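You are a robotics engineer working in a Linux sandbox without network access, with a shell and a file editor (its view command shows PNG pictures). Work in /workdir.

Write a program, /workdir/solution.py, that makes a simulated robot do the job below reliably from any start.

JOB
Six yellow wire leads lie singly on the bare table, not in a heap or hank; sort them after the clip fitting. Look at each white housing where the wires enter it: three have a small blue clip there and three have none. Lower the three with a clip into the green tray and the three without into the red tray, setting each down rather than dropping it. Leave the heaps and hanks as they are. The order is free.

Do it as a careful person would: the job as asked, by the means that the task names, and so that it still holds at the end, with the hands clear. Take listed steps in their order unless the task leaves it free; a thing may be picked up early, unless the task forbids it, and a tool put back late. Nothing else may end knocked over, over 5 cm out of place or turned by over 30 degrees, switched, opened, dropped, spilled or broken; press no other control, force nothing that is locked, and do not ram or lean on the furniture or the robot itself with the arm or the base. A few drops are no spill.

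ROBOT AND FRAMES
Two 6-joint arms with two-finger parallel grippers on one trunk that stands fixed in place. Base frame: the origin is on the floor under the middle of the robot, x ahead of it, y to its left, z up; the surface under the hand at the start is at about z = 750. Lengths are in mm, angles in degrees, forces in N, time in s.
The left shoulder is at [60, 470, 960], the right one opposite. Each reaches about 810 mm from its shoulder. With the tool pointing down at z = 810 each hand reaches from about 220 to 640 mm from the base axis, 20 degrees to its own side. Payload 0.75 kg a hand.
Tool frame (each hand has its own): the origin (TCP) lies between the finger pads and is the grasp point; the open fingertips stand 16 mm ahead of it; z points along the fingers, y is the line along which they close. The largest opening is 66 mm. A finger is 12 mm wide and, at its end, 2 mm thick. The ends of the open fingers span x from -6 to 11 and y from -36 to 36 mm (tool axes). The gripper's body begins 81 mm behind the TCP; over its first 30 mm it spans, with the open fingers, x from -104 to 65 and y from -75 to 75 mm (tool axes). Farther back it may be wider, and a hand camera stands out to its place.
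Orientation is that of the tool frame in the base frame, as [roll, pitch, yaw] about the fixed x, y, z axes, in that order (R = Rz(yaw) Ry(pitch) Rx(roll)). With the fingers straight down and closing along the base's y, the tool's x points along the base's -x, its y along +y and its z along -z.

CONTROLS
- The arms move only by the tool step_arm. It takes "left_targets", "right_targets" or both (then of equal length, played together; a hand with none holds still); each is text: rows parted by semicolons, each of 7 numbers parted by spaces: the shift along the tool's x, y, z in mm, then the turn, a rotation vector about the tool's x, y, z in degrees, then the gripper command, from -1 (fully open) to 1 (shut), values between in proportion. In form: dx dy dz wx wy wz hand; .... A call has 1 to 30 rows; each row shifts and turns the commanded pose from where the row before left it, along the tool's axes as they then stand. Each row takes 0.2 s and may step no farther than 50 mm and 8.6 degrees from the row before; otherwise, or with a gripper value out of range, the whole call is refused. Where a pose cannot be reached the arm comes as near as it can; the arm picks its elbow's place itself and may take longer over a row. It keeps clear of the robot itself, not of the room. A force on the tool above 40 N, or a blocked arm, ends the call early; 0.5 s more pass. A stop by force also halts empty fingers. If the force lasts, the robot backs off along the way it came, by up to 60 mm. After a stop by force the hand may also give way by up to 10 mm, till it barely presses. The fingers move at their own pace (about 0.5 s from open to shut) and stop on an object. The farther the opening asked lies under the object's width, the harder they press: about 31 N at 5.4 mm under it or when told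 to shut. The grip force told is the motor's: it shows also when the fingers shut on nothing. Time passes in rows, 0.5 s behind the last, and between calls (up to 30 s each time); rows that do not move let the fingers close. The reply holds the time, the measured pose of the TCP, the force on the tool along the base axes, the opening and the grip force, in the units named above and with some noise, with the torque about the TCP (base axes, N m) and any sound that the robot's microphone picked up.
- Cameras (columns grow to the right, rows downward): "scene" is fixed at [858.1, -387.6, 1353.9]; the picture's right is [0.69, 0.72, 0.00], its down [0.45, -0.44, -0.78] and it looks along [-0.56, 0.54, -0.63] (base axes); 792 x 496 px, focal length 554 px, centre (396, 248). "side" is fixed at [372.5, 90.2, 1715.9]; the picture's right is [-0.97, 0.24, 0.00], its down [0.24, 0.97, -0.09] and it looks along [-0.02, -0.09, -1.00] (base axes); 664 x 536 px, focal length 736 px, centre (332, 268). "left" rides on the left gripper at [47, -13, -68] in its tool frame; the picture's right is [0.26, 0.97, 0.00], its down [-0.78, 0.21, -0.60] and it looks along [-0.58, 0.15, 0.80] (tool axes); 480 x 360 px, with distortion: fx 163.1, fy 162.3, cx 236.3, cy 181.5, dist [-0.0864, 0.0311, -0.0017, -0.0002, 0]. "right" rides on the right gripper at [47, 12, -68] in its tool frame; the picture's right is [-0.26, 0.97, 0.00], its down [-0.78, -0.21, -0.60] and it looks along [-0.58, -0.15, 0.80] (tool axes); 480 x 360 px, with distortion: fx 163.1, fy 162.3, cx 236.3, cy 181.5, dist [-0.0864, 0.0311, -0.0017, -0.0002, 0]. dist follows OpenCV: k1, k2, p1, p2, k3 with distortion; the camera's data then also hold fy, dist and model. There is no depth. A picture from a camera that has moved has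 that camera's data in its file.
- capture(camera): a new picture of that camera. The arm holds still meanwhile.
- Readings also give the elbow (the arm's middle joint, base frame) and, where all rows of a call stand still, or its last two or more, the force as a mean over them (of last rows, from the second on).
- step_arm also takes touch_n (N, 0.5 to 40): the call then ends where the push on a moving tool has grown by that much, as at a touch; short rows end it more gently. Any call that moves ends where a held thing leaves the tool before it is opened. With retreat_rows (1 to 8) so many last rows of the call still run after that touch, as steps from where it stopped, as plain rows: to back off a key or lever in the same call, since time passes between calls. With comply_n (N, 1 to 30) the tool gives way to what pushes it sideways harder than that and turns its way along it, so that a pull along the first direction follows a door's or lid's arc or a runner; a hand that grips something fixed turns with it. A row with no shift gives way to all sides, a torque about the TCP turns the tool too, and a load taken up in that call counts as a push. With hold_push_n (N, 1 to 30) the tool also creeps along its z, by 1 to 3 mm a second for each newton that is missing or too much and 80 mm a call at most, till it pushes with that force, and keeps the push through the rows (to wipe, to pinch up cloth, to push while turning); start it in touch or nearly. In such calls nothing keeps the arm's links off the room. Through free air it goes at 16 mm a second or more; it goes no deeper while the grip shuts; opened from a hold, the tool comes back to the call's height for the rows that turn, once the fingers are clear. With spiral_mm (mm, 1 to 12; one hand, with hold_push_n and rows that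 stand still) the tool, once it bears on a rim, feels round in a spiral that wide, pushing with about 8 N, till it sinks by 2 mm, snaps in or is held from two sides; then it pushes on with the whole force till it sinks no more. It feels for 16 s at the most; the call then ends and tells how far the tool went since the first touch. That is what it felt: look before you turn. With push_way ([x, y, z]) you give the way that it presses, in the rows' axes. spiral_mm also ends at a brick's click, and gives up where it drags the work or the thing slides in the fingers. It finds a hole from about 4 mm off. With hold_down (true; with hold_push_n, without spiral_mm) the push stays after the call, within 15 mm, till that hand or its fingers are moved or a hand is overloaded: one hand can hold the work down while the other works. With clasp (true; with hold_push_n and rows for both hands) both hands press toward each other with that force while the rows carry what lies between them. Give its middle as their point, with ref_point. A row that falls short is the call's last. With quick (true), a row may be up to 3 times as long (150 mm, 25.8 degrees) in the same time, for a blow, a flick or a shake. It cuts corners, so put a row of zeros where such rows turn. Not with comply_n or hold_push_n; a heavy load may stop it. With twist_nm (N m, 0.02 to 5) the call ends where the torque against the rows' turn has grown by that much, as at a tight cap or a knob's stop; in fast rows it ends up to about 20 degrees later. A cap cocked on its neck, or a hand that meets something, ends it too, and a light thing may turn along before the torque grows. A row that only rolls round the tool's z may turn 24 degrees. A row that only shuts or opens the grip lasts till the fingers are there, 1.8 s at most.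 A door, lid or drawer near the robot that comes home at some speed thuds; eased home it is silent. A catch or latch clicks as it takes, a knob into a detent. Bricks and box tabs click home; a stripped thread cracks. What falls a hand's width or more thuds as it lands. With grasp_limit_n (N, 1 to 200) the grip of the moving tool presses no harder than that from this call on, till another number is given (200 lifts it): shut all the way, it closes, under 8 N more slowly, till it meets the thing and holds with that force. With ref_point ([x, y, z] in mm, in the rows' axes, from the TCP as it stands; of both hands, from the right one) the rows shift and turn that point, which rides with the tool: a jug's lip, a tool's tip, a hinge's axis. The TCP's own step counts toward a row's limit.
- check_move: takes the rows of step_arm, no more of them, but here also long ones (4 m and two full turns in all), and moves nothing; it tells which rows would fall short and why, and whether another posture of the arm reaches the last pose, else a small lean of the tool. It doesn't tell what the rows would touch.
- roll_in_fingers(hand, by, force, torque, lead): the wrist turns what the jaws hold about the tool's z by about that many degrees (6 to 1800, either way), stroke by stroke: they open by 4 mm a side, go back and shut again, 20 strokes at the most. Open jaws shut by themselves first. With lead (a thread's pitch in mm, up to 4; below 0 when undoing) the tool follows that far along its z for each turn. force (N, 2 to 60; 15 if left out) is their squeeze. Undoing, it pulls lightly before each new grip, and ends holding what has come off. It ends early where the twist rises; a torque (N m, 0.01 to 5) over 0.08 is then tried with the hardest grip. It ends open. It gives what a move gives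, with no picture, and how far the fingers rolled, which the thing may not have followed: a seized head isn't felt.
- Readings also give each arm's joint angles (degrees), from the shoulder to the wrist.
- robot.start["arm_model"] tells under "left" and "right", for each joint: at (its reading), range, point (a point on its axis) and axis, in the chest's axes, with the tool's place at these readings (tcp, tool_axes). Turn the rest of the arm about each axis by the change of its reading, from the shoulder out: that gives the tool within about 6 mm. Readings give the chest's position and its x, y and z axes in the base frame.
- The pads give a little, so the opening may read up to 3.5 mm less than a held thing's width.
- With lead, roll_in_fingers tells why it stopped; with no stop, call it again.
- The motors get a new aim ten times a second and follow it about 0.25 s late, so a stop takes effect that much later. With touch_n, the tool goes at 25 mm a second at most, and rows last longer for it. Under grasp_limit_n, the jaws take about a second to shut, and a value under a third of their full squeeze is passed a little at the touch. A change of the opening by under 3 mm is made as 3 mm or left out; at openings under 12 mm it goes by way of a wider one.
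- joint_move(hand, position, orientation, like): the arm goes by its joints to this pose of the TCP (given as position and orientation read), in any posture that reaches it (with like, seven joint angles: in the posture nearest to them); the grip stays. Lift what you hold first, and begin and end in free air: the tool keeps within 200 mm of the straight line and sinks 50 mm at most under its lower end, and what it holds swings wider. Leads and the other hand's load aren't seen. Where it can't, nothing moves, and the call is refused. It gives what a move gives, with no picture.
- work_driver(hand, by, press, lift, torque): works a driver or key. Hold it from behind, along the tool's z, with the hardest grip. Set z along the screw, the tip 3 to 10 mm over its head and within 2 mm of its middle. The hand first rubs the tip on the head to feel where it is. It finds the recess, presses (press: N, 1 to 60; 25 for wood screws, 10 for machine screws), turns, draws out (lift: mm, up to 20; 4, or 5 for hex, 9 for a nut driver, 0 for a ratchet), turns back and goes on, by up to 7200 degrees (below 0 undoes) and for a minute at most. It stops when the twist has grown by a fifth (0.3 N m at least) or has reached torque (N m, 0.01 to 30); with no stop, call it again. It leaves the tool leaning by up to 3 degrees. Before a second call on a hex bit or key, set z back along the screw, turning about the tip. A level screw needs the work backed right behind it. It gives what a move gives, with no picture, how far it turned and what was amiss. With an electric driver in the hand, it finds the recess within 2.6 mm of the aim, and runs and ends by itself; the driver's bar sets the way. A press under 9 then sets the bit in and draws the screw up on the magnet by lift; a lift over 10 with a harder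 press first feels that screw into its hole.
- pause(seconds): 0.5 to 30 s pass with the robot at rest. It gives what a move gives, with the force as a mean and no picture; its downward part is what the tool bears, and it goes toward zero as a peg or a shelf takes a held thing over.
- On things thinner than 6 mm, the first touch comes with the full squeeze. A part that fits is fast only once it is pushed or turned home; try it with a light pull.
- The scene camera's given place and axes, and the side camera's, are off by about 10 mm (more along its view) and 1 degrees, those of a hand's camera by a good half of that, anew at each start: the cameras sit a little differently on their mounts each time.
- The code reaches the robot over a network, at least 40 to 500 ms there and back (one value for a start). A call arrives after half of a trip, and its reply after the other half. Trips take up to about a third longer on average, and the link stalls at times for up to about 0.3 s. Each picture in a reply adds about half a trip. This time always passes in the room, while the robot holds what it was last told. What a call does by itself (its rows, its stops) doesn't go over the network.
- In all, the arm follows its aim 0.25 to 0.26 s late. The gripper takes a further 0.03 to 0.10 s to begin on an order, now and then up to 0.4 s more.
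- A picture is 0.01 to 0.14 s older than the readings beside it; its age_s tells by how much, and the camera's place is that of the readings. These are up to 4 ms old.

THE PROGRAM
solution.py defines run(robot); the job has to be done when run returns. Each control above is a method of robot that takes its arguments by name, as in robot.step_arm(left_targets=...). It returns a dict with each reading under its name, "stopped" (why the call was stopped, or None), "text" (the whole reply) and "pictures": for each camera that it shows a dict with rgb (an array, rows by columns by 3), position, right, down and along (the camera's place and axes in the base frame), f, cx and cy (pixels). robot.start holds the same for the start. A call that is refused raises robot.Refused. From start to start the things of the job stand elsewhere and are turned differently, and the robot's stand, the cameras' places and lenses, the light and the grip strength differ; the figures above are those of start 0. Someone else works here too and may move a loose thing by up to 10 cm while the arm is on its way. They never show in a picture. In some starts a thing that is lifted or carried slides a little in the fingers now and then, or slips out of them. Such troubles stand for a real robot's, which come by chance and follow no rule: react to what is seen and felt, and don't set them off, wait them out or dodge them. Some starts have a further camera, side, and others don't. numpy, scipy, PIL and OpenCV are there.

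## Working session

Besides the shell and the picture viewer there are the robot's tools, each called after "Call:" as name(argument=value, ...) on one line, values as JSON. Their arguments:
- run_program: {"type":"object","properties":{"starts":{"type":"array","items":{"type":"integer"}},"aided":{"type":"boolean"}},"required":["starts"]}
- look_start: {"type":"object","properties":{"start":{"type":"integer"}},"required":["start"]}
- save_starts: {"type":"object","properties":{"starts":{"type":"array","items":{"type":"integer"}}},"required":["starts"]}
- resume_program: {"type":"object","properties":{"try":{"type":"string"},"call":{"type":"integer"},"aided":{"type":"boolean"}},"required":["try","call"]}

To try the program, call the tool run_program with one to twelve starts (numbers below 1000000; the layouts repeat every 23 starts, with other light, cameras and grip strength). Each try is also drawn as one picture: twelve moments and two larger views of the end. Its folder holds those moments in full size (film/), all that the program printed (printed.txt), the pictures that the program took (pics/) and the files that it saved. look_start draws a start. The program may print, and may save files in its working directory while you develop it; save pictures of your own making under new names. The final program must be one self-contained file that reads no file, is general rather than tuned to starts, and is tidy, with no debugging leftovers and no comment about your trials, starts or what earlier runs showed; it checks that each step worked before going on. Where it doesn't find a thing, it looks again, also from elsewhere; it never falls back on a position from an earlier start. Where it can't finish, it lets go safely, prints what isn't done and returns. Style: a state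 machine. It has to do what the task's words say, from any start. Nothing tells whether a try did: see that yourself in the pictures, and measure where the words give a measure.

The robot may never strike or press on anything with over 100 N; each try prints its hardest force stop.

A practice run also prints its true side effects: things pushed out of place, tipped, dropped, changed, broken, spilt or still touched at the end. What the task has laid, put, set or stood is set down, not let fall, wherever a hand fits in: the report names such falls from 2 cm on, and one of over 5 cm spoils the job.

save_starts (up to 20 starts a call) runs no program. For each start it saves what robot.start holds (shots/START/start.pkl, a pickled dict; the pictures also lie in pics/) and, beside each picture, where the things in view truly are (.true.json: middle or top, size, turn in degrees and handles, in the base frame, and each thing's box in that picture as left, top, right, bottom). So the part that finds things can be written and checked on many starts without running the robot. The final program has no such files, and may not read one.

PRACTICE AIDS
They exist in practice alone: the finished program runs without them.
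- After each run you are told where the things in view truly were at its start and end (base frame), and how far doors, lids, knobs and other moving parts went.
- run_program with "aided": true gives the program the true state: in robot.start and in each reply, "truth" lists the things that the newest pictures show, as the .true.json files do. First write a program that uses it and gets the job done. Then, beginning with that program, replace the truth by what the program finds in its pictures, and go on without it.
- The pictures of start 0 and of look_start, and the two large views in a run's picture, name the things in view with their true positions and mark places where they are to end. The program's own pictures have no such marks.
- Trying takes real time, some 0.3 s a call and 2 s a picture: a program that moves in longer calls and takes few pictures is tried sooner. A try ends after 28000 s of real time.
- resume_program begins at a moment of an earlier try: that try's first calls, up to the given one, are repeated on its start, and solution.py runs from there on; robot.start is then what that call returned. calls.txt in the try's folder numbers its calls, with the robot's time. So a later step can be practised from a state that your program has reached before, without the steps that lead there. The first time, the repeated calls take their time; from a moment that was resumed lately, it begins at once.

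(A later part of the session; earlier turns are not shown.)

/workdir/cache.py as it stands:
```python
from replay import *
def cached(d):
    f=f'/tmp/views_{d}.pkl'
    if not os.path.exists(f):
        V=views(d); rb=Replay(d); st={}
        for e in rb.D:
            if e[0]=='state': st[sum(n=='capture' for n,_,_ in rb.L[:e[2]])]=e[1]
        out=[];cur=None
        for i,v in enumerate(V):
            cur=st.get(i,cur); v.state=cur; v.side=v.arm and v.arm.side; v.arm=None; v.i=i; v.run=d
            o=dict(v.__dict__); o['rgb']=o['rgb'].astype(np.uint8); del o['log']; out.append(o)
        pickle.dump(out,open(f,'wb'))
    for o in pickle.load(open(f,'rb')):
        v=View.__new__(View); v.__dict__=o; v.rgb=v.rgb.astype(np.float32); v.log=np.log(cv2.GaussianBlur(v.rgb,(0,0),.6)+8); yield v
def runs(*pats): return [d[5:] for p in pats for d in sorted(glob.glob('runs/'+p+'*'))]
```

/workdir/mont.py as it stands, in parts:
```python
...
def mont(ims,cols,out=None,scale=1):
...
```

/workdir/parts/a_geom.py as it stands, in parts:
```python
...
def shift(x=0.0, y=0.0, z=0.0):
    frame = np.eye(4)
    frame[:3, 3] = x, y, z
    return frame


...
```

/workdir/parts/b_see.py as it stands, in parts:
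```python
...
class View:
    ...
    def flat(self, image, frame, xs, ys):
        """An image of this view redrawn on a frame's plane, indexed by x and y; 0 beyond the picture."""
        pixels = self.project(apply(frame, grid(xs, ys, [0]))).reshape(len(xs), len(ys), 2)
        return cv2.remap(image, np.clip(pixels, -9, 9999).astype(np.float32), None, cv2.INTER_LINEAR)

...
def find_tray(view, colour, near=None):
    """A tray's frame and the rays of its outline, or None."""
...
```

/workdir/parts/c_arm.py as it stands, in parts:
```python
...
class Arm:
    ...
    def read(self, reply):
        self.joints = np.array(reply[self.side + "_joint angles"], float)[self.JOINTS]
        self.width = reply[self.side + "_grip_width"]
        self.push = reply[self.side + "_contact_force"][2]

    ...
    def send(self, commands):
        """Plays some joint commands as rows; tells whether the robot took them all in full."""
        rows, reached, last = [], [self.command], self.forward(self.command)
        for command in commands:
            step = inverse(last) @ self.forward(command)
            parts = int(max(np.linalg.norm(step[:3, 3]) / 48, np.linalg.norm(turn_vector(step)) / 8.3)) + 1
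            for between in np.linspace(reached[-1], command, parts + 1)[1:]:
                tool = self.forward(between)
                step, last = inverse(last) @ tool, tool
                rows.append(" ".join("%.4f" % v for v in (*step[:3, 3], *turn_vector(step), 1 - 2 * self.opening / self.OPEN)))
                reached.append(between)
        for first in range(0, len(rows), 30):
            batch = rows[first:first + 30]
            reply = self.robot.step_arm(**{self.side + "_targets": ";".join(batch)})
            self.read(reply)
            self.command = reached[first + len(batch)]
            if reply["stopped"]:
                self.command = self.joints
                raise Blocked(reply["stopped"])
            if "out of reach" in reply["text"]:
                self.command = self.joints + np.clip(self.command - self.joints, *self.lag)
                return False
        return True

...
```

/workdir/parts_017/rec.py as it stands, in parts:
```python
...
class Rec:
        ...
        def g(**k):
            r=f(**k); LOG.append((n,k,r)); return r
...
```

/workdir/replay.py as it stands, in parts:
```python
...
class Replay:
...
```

Call:
run_program(starts=[41,43,39,40,45,26,31,32], aided=true)

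```text
start 41: the program ran to its end; ended at 418 s after 234 calls; force stops 0; side effects: none; picture: runs/021_start41/film.png
truly, at the start (base frame, mm): finished wire lead middle [350.0, 132.0, 754.0], turned 0.0 degrees; pass tray middle [464.0, 157.0, 763.0], turned -136.0 degrees; finished wire lead middle [350.0, -88.0, 754.0], turned 0.0 degrees; rework tray middle [453.0, -77.0, 763.0], turned -90.0 degrees; finished wire lead middle [290.0, 132.0, 754.0], turned 0.0 degrees; finished wire lead middle [290.0, -88.0, 754.0], turned 0.0 degrees; finished wire lead middle [230.0, 132.0, 754.0], turned 0.0 degrees; finished wire lead middle [230.0, -88.0, 754.0], turned 0.0 degrees; checker test key middle [538.0, -35.0, 794.0], slid to -0.0 (shut 0.0, open 3.0); parts scale tare button middle [439.0, -314.0, 769.0], slid to -0.0 (shut 0.0, open 2.0); checker power switch middle [538.0, 3.0, 791.0], turned to -12.0 degrees (shut -12.0, open 12.0); retainer clip middle [290.0, 122.0, 755.0], turned 0.0 degrees; parts scale middle [525.0, -259.0, 759.0], turned -90.0 degrees; clip checker middle [565.0, -35.0, 778.0], turned -90.0 degrees; flexible wire lead middle [525.0, 310.0, 783.0], turned 122.0 degrees; flexible wire lead middle [551.0, 310.0, 775.0], turned 135.0 degrees
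truly, at the end (base frame, mm): finished wire lead middle [510.0, 199.0, 758.0], turned -34.0 degrees; pass tray middle [466.0, 156.0, 763.0], turned -137.0 degrees; finished wire lead middle [448.0, -17.0, 760.0], turned 1.0 degrees; rework tray middle [451.0, -80.0, 763.0], turned -89.0 degrees; finished wire lead middle [494.0, 212.0, 758.0], turned -49.0 degrees; finished wire lead middle [471.0, -142.0, 758.0], turned 178.0 degrees; finished wire lead middle [525.0, 180.0, 759.0], turned -50.0 degrees; finished wire lead middle [432.0, -141.0, 761.0], turned -175.0 degrees; parts scale tare button middle [439.0, -314.0, 769.0], slid to -0.0 (shut 0.0, open 2.0); flexible wire lead middle [525.0, 310.0, 783.0], turned 122.0 degrees; banded lead hank middle [561.0, 342.0, 769.0], turned -90.0 degrees; parts scale middle [525.0, -259.0, 759.0], turned -90.0 degrees; flexible wire lead middle [551.0, 310.0, 775.0], turned 135.0 degrees; retainer clip middle [524.0, 482.0, 752.0], turned 170.0 degrees; retainer clip middle [538.0, 474.0, 760.0], turned 62.0 degrees; retainer clip middle [543.0, 478.0, 764.0], turned -26.0 degrees
truly, parts that move: checker test key slides from 0 (shut) to 3 (open) mm: -0 at the start, -0 to -0 on the way, -0 at the end; parts scale tare button slides from 0 (shut) to 2 (open) mm: -0 at the start, -0 to -0 on the way, -0 at the end; checker power switch turns from -12 (shut) to 12 (open) degrees: -12 at the start, -12 to -12 on the way, -12 at the end
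Done: three leads with a clip lie in the green tray, three without in the red one.

start 43: the program ran to its end; ended at 433 s after 248 calls; force stops 0; side effects: none; picture: runs/021_start43/film.png
truly, at the start (base frame, mm): finished wire lead middle [350.0, 132.0, 754.0], turned 0.0 degrees; pass tray middle [559.0, 144.0, 763.0], turned 24.0 degrees; finished wire lead middle [350.0, -88.0, 754.0], turned 0.0 degrees; rework tray middle [453.0, -77.0, 763.0], turned -90.0 degrees; finished wire lead middle [290.0, 132.0, 754.0], turned 0.0 degrees; finished wire lead middle [290.0, -88.0, 754.0], turned 0.0 degrees; finished wire lead middle [230.0, 132.0, 754.0], turned 0.0 degrees; finished wire lead middle [230.0, -88.0, 754.0], turned 0.0 degrees; checker test key middle [538.0, -35.0, 794.0], slid to -0.0 (shut 0.0, open 3.0); checker power switch middle [538.0, 3.0, 791.0], turned to -12.0 degrees (shut -12.0, open 12.0); parts scale tare button middle [439.0, -314.0, 769.0], slid to -0.0 (shut 0.0, open 2.0); clip checker middle [565.0, -35.0, 778.0], turned -90.0 degrees; parts scale middle [525.0, -259.0, 759.0], turned -90.0 degrees; flexible wire lead middle [525.0, 310.0, 783.0], turned 122.0 degrees
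truly, at the end (base frame, mm): finished wire lead middle [495.0, 131.0, 758.0], turned 120.0 degrees; pass tray middle [562.0, 139.0, 763.0], turned 25.0 degrees; finished wire lead middle [449.0, -10.0, 760.0], turned -1.0 degrees; rework tray middle [453.0, -77.0, 763.0], turned -90.0 degrees; finished wire lead middle [517.0, 90.0, 759.0], turned 117.0 degrees; finished wire lead middle [469.0, -140.0, 758.0], turned 179.0 degrees; finished wire lead middle [504.0, 113.0, 758.0], turned 114.0 degrees; finished wire lead middle [434.0, -136.0, 758.0], turned -177.0 degrees; parts scale tare button middle [439.0, -314.0, 769.0], slid to -0.0 (shut 0.0, open 2.0); flexible wire lead middle [525.0, 310.0, 783.0], turned 122.0 degrees; banded lead hank middle [561.0, 342.0, 769.0], turned -90.0 degrees; flexible wire lead middle [551.0, 310.0, 775.0], turned 135.0 degrees; parts scale middle [525.0, -259.0, 759.0], turned -90.0 degrees; retainer clip middle [549.0, 486.0, 765.0], turned -82.0 degrees; retainer clip middle [539.0, 519.0, 771.0], turned 23.0 degrees; retainer clip middle [564.0, 463.0, 756.0], turned -124.0 degrees
truly, parts that move: checker test key slides from 0 (shut) to 3 (open) mm: -0 at the start, -0 to -0 on the way, -0 at the end; checker power switch turns from -12 (shut) to 12 (open) degrees: -12 at the start, -12 to -12 on the way, -12 at the end; parts scale tare button slides from 0 (shut) to 2 (open) mm: -0 at the start, -0 to -0 on the way, -0 at the end
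Trying again: the housing wasn't found between the fingers
Done: three leads with a clip lie in the green tray, three without in the red one.

start 39: the program ran to its end; ended at 471 s after 239 calls; force stops 0; side effects: none; picture: runs/021_start39/film.png
truly, at the start (base frame, mm): finished wire lead middle [350.0, 82.0, 754.0], turned 0.0 degrees; pass tray middle [512.0, 91.0, 763.0], turned 180.0 degrees; finished wire lead middle [350.0, -138.0, 754.0], turned 0.0 degrees; rework tray middle [453.0, -127.0, 763.0], turned -90.0 degrees; finished wire lead middle [290.0, 82.0, 754.0], turned 0.0 degrees; finished wire lead middle [290.0, -138.0, 754.0], turned 0.0 degrees; finished wire lead middle [230.0, 82.0, 754.0], turned 0.0 degrees; finished wire lead middle [230.0, -138.0, 754.0], turned 0.0 degrees; retainer clip middle [350.0, 72.0, 755.0], turned 0.0 degrees; checker test key middle [538.0, -85.0, 794.0], slid to -0.0 (shut 0.0, open 3.0); checker power switch middle [538.0, -47.0, 791.0], turned to -12.0 degrees (shut -12.0, open 12.0); parts scale tare button middle [439.0, -364.0, 769.0], slid to -0.0 (shut 0.0, open 2.0); clip checker middle [565.0, -85.0, 778.0], turned -90.0 degrees; parts scale middle [525.0, -309.0, 759.0], turned -90.0 degrees; flexible wire lead middle [525.0, 260.0, 783.0], turned 122.0 degrees; flexible wire lead middle [551.0, 260.0, 775.0], turned 135.0 degrees
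truly, at the end (base frame, mm): finished wire lead middle [450.0, 93.0, 759.0], turned 103.0 degrees; pass tray middle [511.0, 94.0, 763.0], turned 179.0 degrees; finished wire lead middle [461.0, -62.0, 759.0], turned 1.0 degrees; rework tray middle [453.0, -126.0, 763.0], turned -90.0 degrees; finished wire lead middle [453.0, 64.0, 759.0], turned 98.0 degrees; finished wire lead middle [437.0, -64.0, 759.0], turned 1.0 degrees; finished wire lead middle [451.0, 118.0, 758.0], turned 87.0 degrees; finished wire lead middle [437.0, -187.0, 762.0], turned -172.0 degrees; parts scale tare button middle [439.0, -364.0, 769.0], slid to -0.0 (shut 0.0, open 2.0); flexible wire lead middle [525.0, 260.0, 783.0], turned 122.0 degrees; banded lead hank middle [561.0, 292.0, 769.0], turned -90.0 degrees; parts scale middle [525.0, -309.0, 759.0], turned -90.0 degrees; flexible wire lead middle [551.0, 260.0, 775.0], turned 135.0 degrees; checker test key middle [538.0, -85.0, 794.0], slid to -0.0 (shut 0.0, open 3.0); checker power switch middle [538.0, -47.0, 791.0], turned to -12.0 degrees (shut -12.0, open 12.0); terminal lock middle [626.0, 216.0, 751.0], turned -82.0 degrees
truly, parts that move: checker test key slides from 0 (shut) to 3 (open) mm: -0 at the start, -0 to -0 on the way, -0 at the end; checker power switch turns from -12 (shut) to 12 (open) degrees: -12 at the start, -12 to -12 on the way, -12 at the end; parts scale tare button slides from 0 (shut) to 2 (open) mm: -0 at the start, -0 to -0 on the way, -0 at the end
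Done: three leads with a clip lie in the green tray, three without in the red one.

start 40: the program ran to its end; ended at 485 s after 242 calls; force stops 0; side effects: none; picture: runs/021_start40/film.png
truly, at the start (base frame, mm): finished wire lead middle [400.0, 132.0, 754.0], turned 0.0 degrees; pass tray middle [517.0, 129.0, 763.0], turned 1.0 degrees; finished wire lead middle [400.0, -88.0, 754.0], turned 0.0 degrees; rework tray middle [503.0, -77.0, 763.0], turned -90.0 degrees; finished wire lead middle [340.0, 132.0, 754.0], turned 0.0 degrees; finished wire lead middle [340.0, -88.0, 754.0], turned 0.0 degrees; finished wire lead middle [280.0, 132.0, 754.0], turned 0.0 degrees; finished wire lead middle [280.0, -88.0, 754.0], turned 0.0 degrees; checker test key middle [588.0, -35.0, 794.0], slid to -0.0 (shut 0.0, open 3.0); checker power switch middle [588.0, 3.0, 791.0], turned to -12.0 degrees (shut -12.0, open 12.0); parts scale tare button middle [489.0, -314.0, 769.0], slid to -0.0 (shut 0.0, open 2.0); clip checker middle [615.0, -35.0, 778.0], turned -90.0 degrees
truly, at the end (base frame, mm): finished wire lead middle [457.0, 129.0, 758.0], turned 103.0 degrees; pass tray middle [518.0, 128.0, 763.0], turned 2.0 degrees; finished wire lead middle [500.0, -136.0, 758.0], turned 175.0 degrees; rework tray middle [503.0, -75.0, 763.0], turned -91.0 degrees; finished wire lead middle [459.0, 108.0, 758.0], turned 90.0 degrees; finished wire lead middle [526.0, -135.0, 758.0], turned -176.0 degrees; finished wire lead middle [457.0, 153.0, 758.0], turned 83.0 degrees; finished wire lead middle [479.0, -136.0, 758.0], turned -180.0 degrees; parts scale tare button middle [489.0, -314.0, 769.0], slid to -0.0 (shut 0.0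, open 2.0); flexible wire lead middle [575.0, 310.0, 783.0], turned 122.0 degrees; banded lead hank middle [611.0, 342.0, 769.0], turned -90.0 degrees; flexible wire lead middle [601.0, 310.0, 775.0], turned 135.0 degrees; parts scale middle [575.0, -259.0, 759.0], turned -90.0 degrees
truly, parts that move: checker test key slides from 0 (shut) to 3 (open) mm: -0 at the start, -0 to -0 on the way, -0 at the end; checker power switch turns from -12 (shut) to 12 (open) degrees: -12 at the start, -12 to -12 on the way, -12 at the end; parts scale tare button slides from 0 (shut) to 2 (open) mm: -0 at the start, -0 to -0 on the way, -0 at the end
Done: three leads with a clip lie in the green tray, three without in the red one.

start 45: the program ran to its end; ended at 369 s after 231 calls; force stops 0; side effects: none; picture: runs/021_start45/film.png
truly, at the start (base frame, mm): finished wire lead middle [400.0, 132.0, 754.0], turned 0.0 degrees; pass tray middle [499.0, 143.0, 763.0], turned -122.0 degrees; finished wire lead middle [400.0, -88.0, 754.0], turned 0.0 degrees; rework tray middle [503.0, -77.0, 763.0], turned -90.0 degrees; finished wire lead middle [340.0, 132.0, 754.0], turned 0.0 degrees; finished wire lead middle [340.0, -88.0, 754.0], turned 0.0 degrees; finished wire lead middle [280.0, 132.0, 754.0], turned 0.0 degrees; finished wire lead middle [280.0, -88.0, 754.0], turned 0.0 degrees; checker test key middle [588.0, -35.0, 794.0], slid to -0.0 (shut 0.0, open 3.0); flexible wire lead middle [575.0, 310.0, 783.0], turned 122.0 degrees; checker power switch middle [588.0, 3.0, 791.0], turned to -12.0 degrees (shut -12.0, open 12.0); parts scale tare button middle [489.0, -314.0, 769.0], slid to -0.0 (shut 0.0, open 2.0); flexible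 wire lead middle [601.0, 310.0, 775.0], turned 135.0 degrees; banded lead hank middle [611.0, 342.0, 769.0], turned -90.0 degrees; clip checker middle [615.0, -35.0, 778.0], turned -90.0 degrees
truly, at the end (base frame, mm): finished wire lead middle [456.0, 96.0, 760.0], turned 156.0 degrees; pass tray middle [501.0, 142.0, 763.0], turned -121.0 degrees; finished wire lead middle [501.0, -140.0, 758.0], turned 178.0 degrees; rework tray middle [505.0, -78.0, 763.0], turned -90.0 degrees; finished wire lead middle [521.0, 204.0, 758.0], turned -37.0 degrees; finished wire lead middle [521.0, -139.0, 758.0], turned -179.0 degrees; finished wire lead middle [547.0, 185.0, 758.0], turned -35.0 degrees; finished wire lead middle [476.0, -137.0, 758.0], turned 179.0 degrees; parts scale tare button middle [489.0, -314.0, 769.0], slid to -0.0 (shut 0.0, open 2.0); flexible wire lead middle [575.0, 310.0, 783.0], turned 122.0 degrees; banded lead hank middle [611.0, 342.0, 769.0], turned -90.0 degrees; parts scale middle [575.0, -259.0, 759.0], turned -90.0 degrees; flexible wire lead middle [601.0, 310.0, 775.0], turned 135.0 degrees; retainer clip middle [574.0, 482.0, 752.0], turned 170.0 degrees; retainer clip middle [583.0, 487.0, 762.0], turned -78.0 degrees; retainer clip middle [588.0, 474.0, 760.0], turned 62.0 degrees
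truly, parts that move: checker test key slides from 0 (shut) to 3 (open) mm: -0 at the start, -0 to -0 on the way, -0 at the end; checker power switch turns from -12 (shut) to 12 (open) degrees: -12 at the start, -12 to -12 on the way, -12 at the end; parts scale tare button slides from 0 (shut) to 2 (open) mm: -0 at the start, -0 to -0 on the way, -0 at the end
Done: three leads with a clip lie in the green tray, three without in the red one.

start 26: the program ran to its end; ended at 433 s after 239 calls; force stops 0; side effects: none; picture: runs/021_start26/film.png
truly, at the start (base frame, mm): finished wire lead middle [400.0, 132.0, 754.0], turned 0.0 degrees; pass tray middle [518.0, 139.0, 763.0], turned -148.0 degrees; finished wire lead middle [400.0, -88.0, 754.0], turned 0.0 degrees; rework tray middle [503.0, -77.0, 763.0], turned -90.0 degrees; finished wire lead middle [340.0, 132.0, 754.0], turned 0.0 degrees; finished wire lead middle [340.0, -88.0, 754.0], turned 0.0 degrees; finished wire lead middle [280.0, 132.0, 754.0], turned 0.0 degrees; finished wire lead middle [280.0, -88.0, 754.0], turned 0.0 degrees; retainer clip middle [280.0, 122.0, 755.0], turned 0.0 degrees; checker test key middle [588.0, -35.0, 794.0], slid to -0.0 (shut 0.0, open 3.0); checker power switch middle [588.0, 3.0, 791.0], turned to -12.0 degrees (shut -12.0, open 12.0); parts scale tare button middle [489.0, -314.0, 769.0], slid to -0.0 (shut 0.0, open 2.0); clip checker middle [615.0, -35.0, 778.0], turned -90.0 degrees; parts scale middle [575.0, -259.0, 759.0], turned -90.0 degrees
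truly, at the end (base frame, mm): finished wire lead middle [563.0, 179.0, 760.0], turned -43.0 degrees; pass tray middle [519.0, 137.0, 763.0], turned -148.0 degrees; finished wire lead middle [502.0, -143.0, 758.0], turned 179.0 degrees; rework tray middle [500.0, -79.0, 763.0], turned -90.0 degrees; finished wire lead middle [457.0, 119.0, 758.0], turned 110.0 degrees; finished wire lead middle [532.0, -139.0, 758.0], turned -173.0 degrees; finished wire lead middle [476.0, 92.0, 758.0], turned 126.0 degrees; finished wire lead middle [483.0, -141.0, 758.0], turned -176.0 degrees; parts scale tare button middle [489.0, -314.0, 769.0], slid to -0.0 (shut 0.0, open 2.0); flexible wire lead middle [575.0, 310.0, 783.0], turned 122.0 degrees; banded lead hank middle [611.0, 342.0, 769.0], turned -90.0 degrees; parts scale middle [575.0, -259.0, 759.0], turned -90.0 degrees; flexible wire lead middle [601.0, 310.0, 775.0], turned 135.0 degrees; retainer clip middle [483.0, 97.0, 759.0], turned 126.0 degrees; retainer clip middle [630.0, 414.0, 754.0], turned 90.0 degrees; retainer clip middle [640.0, 410.0, 752.0], turned -80.0 degrees
truly, parts that move: checker test key slides from 0 (shut) to 3 (open) mm: -0 at the start, -0 to -0 on the way, -0 at the end; checker power switch turns from -12 (shut) to 12 (open) degrees: -12 at the start, -12 to -12 on the way, -12 at the end; parts scale tare button slides from 0 (shut) to 2 (open) mm: -0 at the start, -0 to -0 on the way, -0 at the end
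Done: three leads with a clip lie in the green tray, three without in the red one.

start 31: the program ran to its end; ended at 379 s after 233 calls; force stops 0; side effects: none; picture: runs/021_start31/film.png
truly, at the start (base frame, mm): finished wire lead middle [450.0, 132.0, 754.0], turned 0.0 degrees; pass tray middle [524.0, 136.0, 763.0], turned -81.0 degrees; finished wire lead middle [450.0, -88.0, 754.0], turned 0.0 degrees; rework tray middle [553.0, -77.0, 763.0], turned -90.0 degrees; finished wire lead middle [390.0, 132.0, 754.0], turned 0.0 degrees; finished wire lead middle [390.0, -88.0, 754.0], turned 0.0 degrees; finished wire lead middle [330.0, 132.0, 754.0], turned 0.0 degrees; finished wire lead middle [330.0, -88.0, 754.0], turned 0.0 degrees; flexible wire lead middle [625.0, 310.0, 783.0], turned 122.0 degrees; banded lead hank middle [661.0, 342.0, 769.0], turned -90.0 degrees; flexible wire lead middle [651.0, 310.0, 775.0], turned 135.0 degrees; checker test key middle [638.0, -35.0, 794.0], slid to -0.0 (shut 0.0, open 3.0); checker power switch middle [638.0, 3.0, 791.0], turned to -12.0 degrees (shut -12.0, open 12.0); parts scale tare button middle [539.0, -314.0, 769.0], slid to -0.0 (shut 0.0, open 2.0); clip checker middle [665.0, -35.0, 778.0], turned -90.0 degrees; parts scale middle [625.0, -259.0, 759.0], turned -90.0 degrees
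truly, at the end (base frame, mm): finished wire lead middle [524.0, 197.0, 758.0], turned 18.0 degrees; pass tray middle [527.0, 137.0, 763.0], turned -82.0 degrees; finished wire lead middle [555.0, -140.0, 758.0], turned 178.0 degrees; rework tray middle [549.0, -76.0, 763.0], turned -92.0 degrees; finished wire lead middle [540.0, 200.0, 758.0], turned 0.0 degrees; finished wire lead middle [581.0, -140.0, 758.0], turned -178.0 degrees; finished wire lead middle [499.0, 196.0, 758.0], turned 11.0 degrees; finished wire lead middle [536.0, -138.0, 758.0], turned -175.0 degrees; parts scale tare button middle [539.0, -314.0, 769.0], slid to -0.0 (shut 0.0, open 2.0); flexible wire lead middle [625.0, 310.0, 783.0], turned 122.0 degrees; banded lead hank middle [661.0, 342.0, 769.0], turned -90.0 degrees; flexible wire lead middle [651.0, 310.0, 775.0], turned 135.0 degrees; parts scale middle [625.0, -259.0, 759.0], turned -90.0 degrees
truly, parts that move: checker test key slides from 0 (shut) to 3 (open) mm: -0 at the start, -0 to -0 on the way, -0 at the end; checker power switch turns from -12 (shut) to 12 (open) degrees: -12 at the start, -12 to -12 on the way, -12 at the end; parts scale tare button slides from 0 (shut) to 2 (open) mm: -0 at the start, -0 to -0 on the way, -0 at the end
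Done: three leads with a clip lie in the green tray, three without in the red one.

start 32: the program ran to its end; ended at 413 s after 237 calls; force stops 0; side effects: none; picture: runs/021_start32/film.png
truly, at the start (base frame, mm): finished wire lead middle [400.0, 132.0, 754.0], turned 0.0 degrees; pass tray middle [549.0, 163.0, 763.0], turned -35.0 degrees; finished wire lead middle [400.0, -88.0, 754.0], turned 0.0 degrees; rework tray middle [484.0, -48.0, 763.0], turned -86.0 degrees; finished wire lead middle [340.0, 132.0, 754.0], turned 0.0 degrees; finished wire lead middle [340.0, -88.0, 754.0], turned 0.0 degrees; finished wire lead middle [280.0, 132.0, 754.0], turned 0.0 degrees; finished wire lead middle [280.0, -88.0, 754.0], turned 0.0 degrees; flexible wire lead middle [575.0, 310.0, 783.0], turned 122.0 degrees; checker test key middle [588.0, -35.0, 794.0], slid to -0.0 (shut 0.0, open 3.0); parts scale tare button middle [489.0, -314.0, 769.0], slid to -0.0 (shut 0.0, open 2.0); flexible wire lead middle [601.0, 310.0, 775.0], turned 135.0 degrees; banded lead hank middle [611.0, 342.0, 769.0], turned -90.0 degrees; checker power switch middle [588.0, 3.0, 791.0], turned to -12.0 degrees (shut -12.0, open 12.0); parts scale middle [575.0, -259.0, 759.0], turned -90.0 degrees; clip checker middle [615.0, -35.0, 778.0], turned -90.0 degrees
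truly, at the end (base frame, mm): finished wire lead middle [490.0, 182.0, 758.0], turned 75.0 degrees; pass tray middle [551.0, 163.0, 763.0], turned -35.0 degrees; finished wire lead middle [484.0, -110.0, 759.0], turned -177.0 degrees; rework tray middle [485.0, -47.0, 763.0], turned -84.0 degrees; finished wire lead middle [518.0, 219.0, 758.0], turned 37.0 degrees; finished wire lead middle [507.0, -108.0, 758.0], turned -178.0 degrees; finished wire lead middle [504.0, 200.0, 759.0], turned 47.0 degrees; finished wire lead middle [464.0, -113.0, 758.0], turned -171.0 degrees; parts scale tare button middle [489.0, -314.0, 769.0], slid to -0.0 (shut 0.0, open 2.0); flexible wire lead middle [575.0, 310.0, 783.0], turned 122.0 degrees; banded lead hank middle [611.0, 342.0, 769.0], turned -90.0 degrees; parts scale middle [575.0, -259.0, 759.0], turned -90.0 degrees; flexible wire lead middle [601.0, 310.0, 775.0], turned 135.0 degrees
truly, parts that move: checker test key slides from 0 (shut) to 3 (open) mm: -0 at the start, -0 to -0 on the way, -0 at the end; parts scale tare button slides from 0 (shut) to 2 (open) mm: -0 at the start, -0 to -0 on the way, -0 at the end; checker power switch turns from -12 (shut) to 12 (open) degrees: -12 at the start, -12 to -12 on the way, -12 at the end
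Done: three leads with a clip lie in the green tray, three without in the red one.
```

```bash
cd /workdir; cat > marg.py <<'E'
from cache import *
import re,collections
ims=[];odd=collections.Counter()
for d in runs(*sys.argv[1:]):
    rb=Replay(d); D=rb.D; g=lambda t:[e for e in D if e[0]==t]
    F=max(np.linalg.norm(r[list(k)[0].split('_')[0]+'_contact_force']) for n,k,r in rb.L if n=='step_arm')
    for n,k,r in rb.L:
        if n=='step_arm':
            for l in r['text'].split('\n'):
                if not re.match('(left_|right_|clock|chest)',l): odd[re.sub(r'[-\d.]+','#',l)[:110]]+=1
    S=collections.Counter(e[1] for e in g('state'))
    print(d[4:],'cal',*['%.1f/%.1f'%(e[2][0],e[2][1]) for e in g('zero2')],'wire %.2f'%min(e[2] for e in g('lead')),'close %d %.2f %.2f'%(len(g('close')),min(e[2] for e in g('close')),min(e[4] for e in g('close'))),'blue',*['%d'%e[3] for e in g('close')],'F %.0f'%F,'insp',S['inspect'],'srch',S['search'],'pics',sum(n=='capture' for n,_,_ in rb.L),'felt %.0f'%max(e[1][2] for e in g('touch')))
    for v in cached(d):
        if v.state=='count':
            c='green' if v.side=='left' else 'red'; t=find_tray(v,c,v.frame@np.eye(4)) 
            if t: ims.append(v.flat(v.rgb,t[0]@shift(z=10),np.arange(-100,100,1.),np.arange(-50,50,1.)).astype(np.uint8)[...,::-1].copy())
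print(odd); mont(ims,16,'v/m.png',1)
E
python3 marg.py 021
```

```text
start26 cal 0.4/1.3 0.3/1.1 wire 0.17 close 6 0.33 0.24 blue 0 0 0 21 21 21 F 34 insp 6 srch 0 pics 45 felt 4
start31 cal 0.4/1.2 0.3/0.9 wire 0.17 close 6 0.23 0.24 blue 0 0 0 24 24 24 F 33 insp 6 srch 0 pics 45 felt 8
start32 cal 0.4/1.4 0.5/1.2 wire 0.16 close 6 0.27 0.23 blue 0 0 0 24 24 24 F 32 insp 6 srch 0 pics 45 felt 5
start39 cal 0.4/1.3 0.6/1.5 wire 0.16 close 6 0.21 0.22 blue 0 0 0 23 20 20 F 33 insp 6 srch 0 pics 45 felt 5
start40 cal 0.4/1.1 0.6/1.6 wire 0.17 close 6 0.27 0.23 blue 0 0 0 24 24 25 F 35 insp 6 srch 0 pics 45 felt 5
start41 cal 0.4/1.3 0.4/1.3 wire 0.18 close 6 0.18 0.21 blue 0 0 0 24 23 24 F 30 insp 6 srch 0 pics 45 felt 4
start43 cal 0.5/1.5 0.5/1.3 wire 0.18 close 7 0.32 0.24 blue 0 0 0 0 22 23 21 F 34 insp 7 srch 0 pics 47 felt 5
start45 cal 0.5/1.8 0.6/1.7 wire 0.16 close 6 0.34 0.24 blue 0 0 0 22 22 21 F 31 insp 6 srch 0 pics 45 felt 5
Counter({"right joints allow a turn about the tool's z of: [#, #]": 786, "left joints allow a turn about the tool's z of: [#, #]": 755})
```

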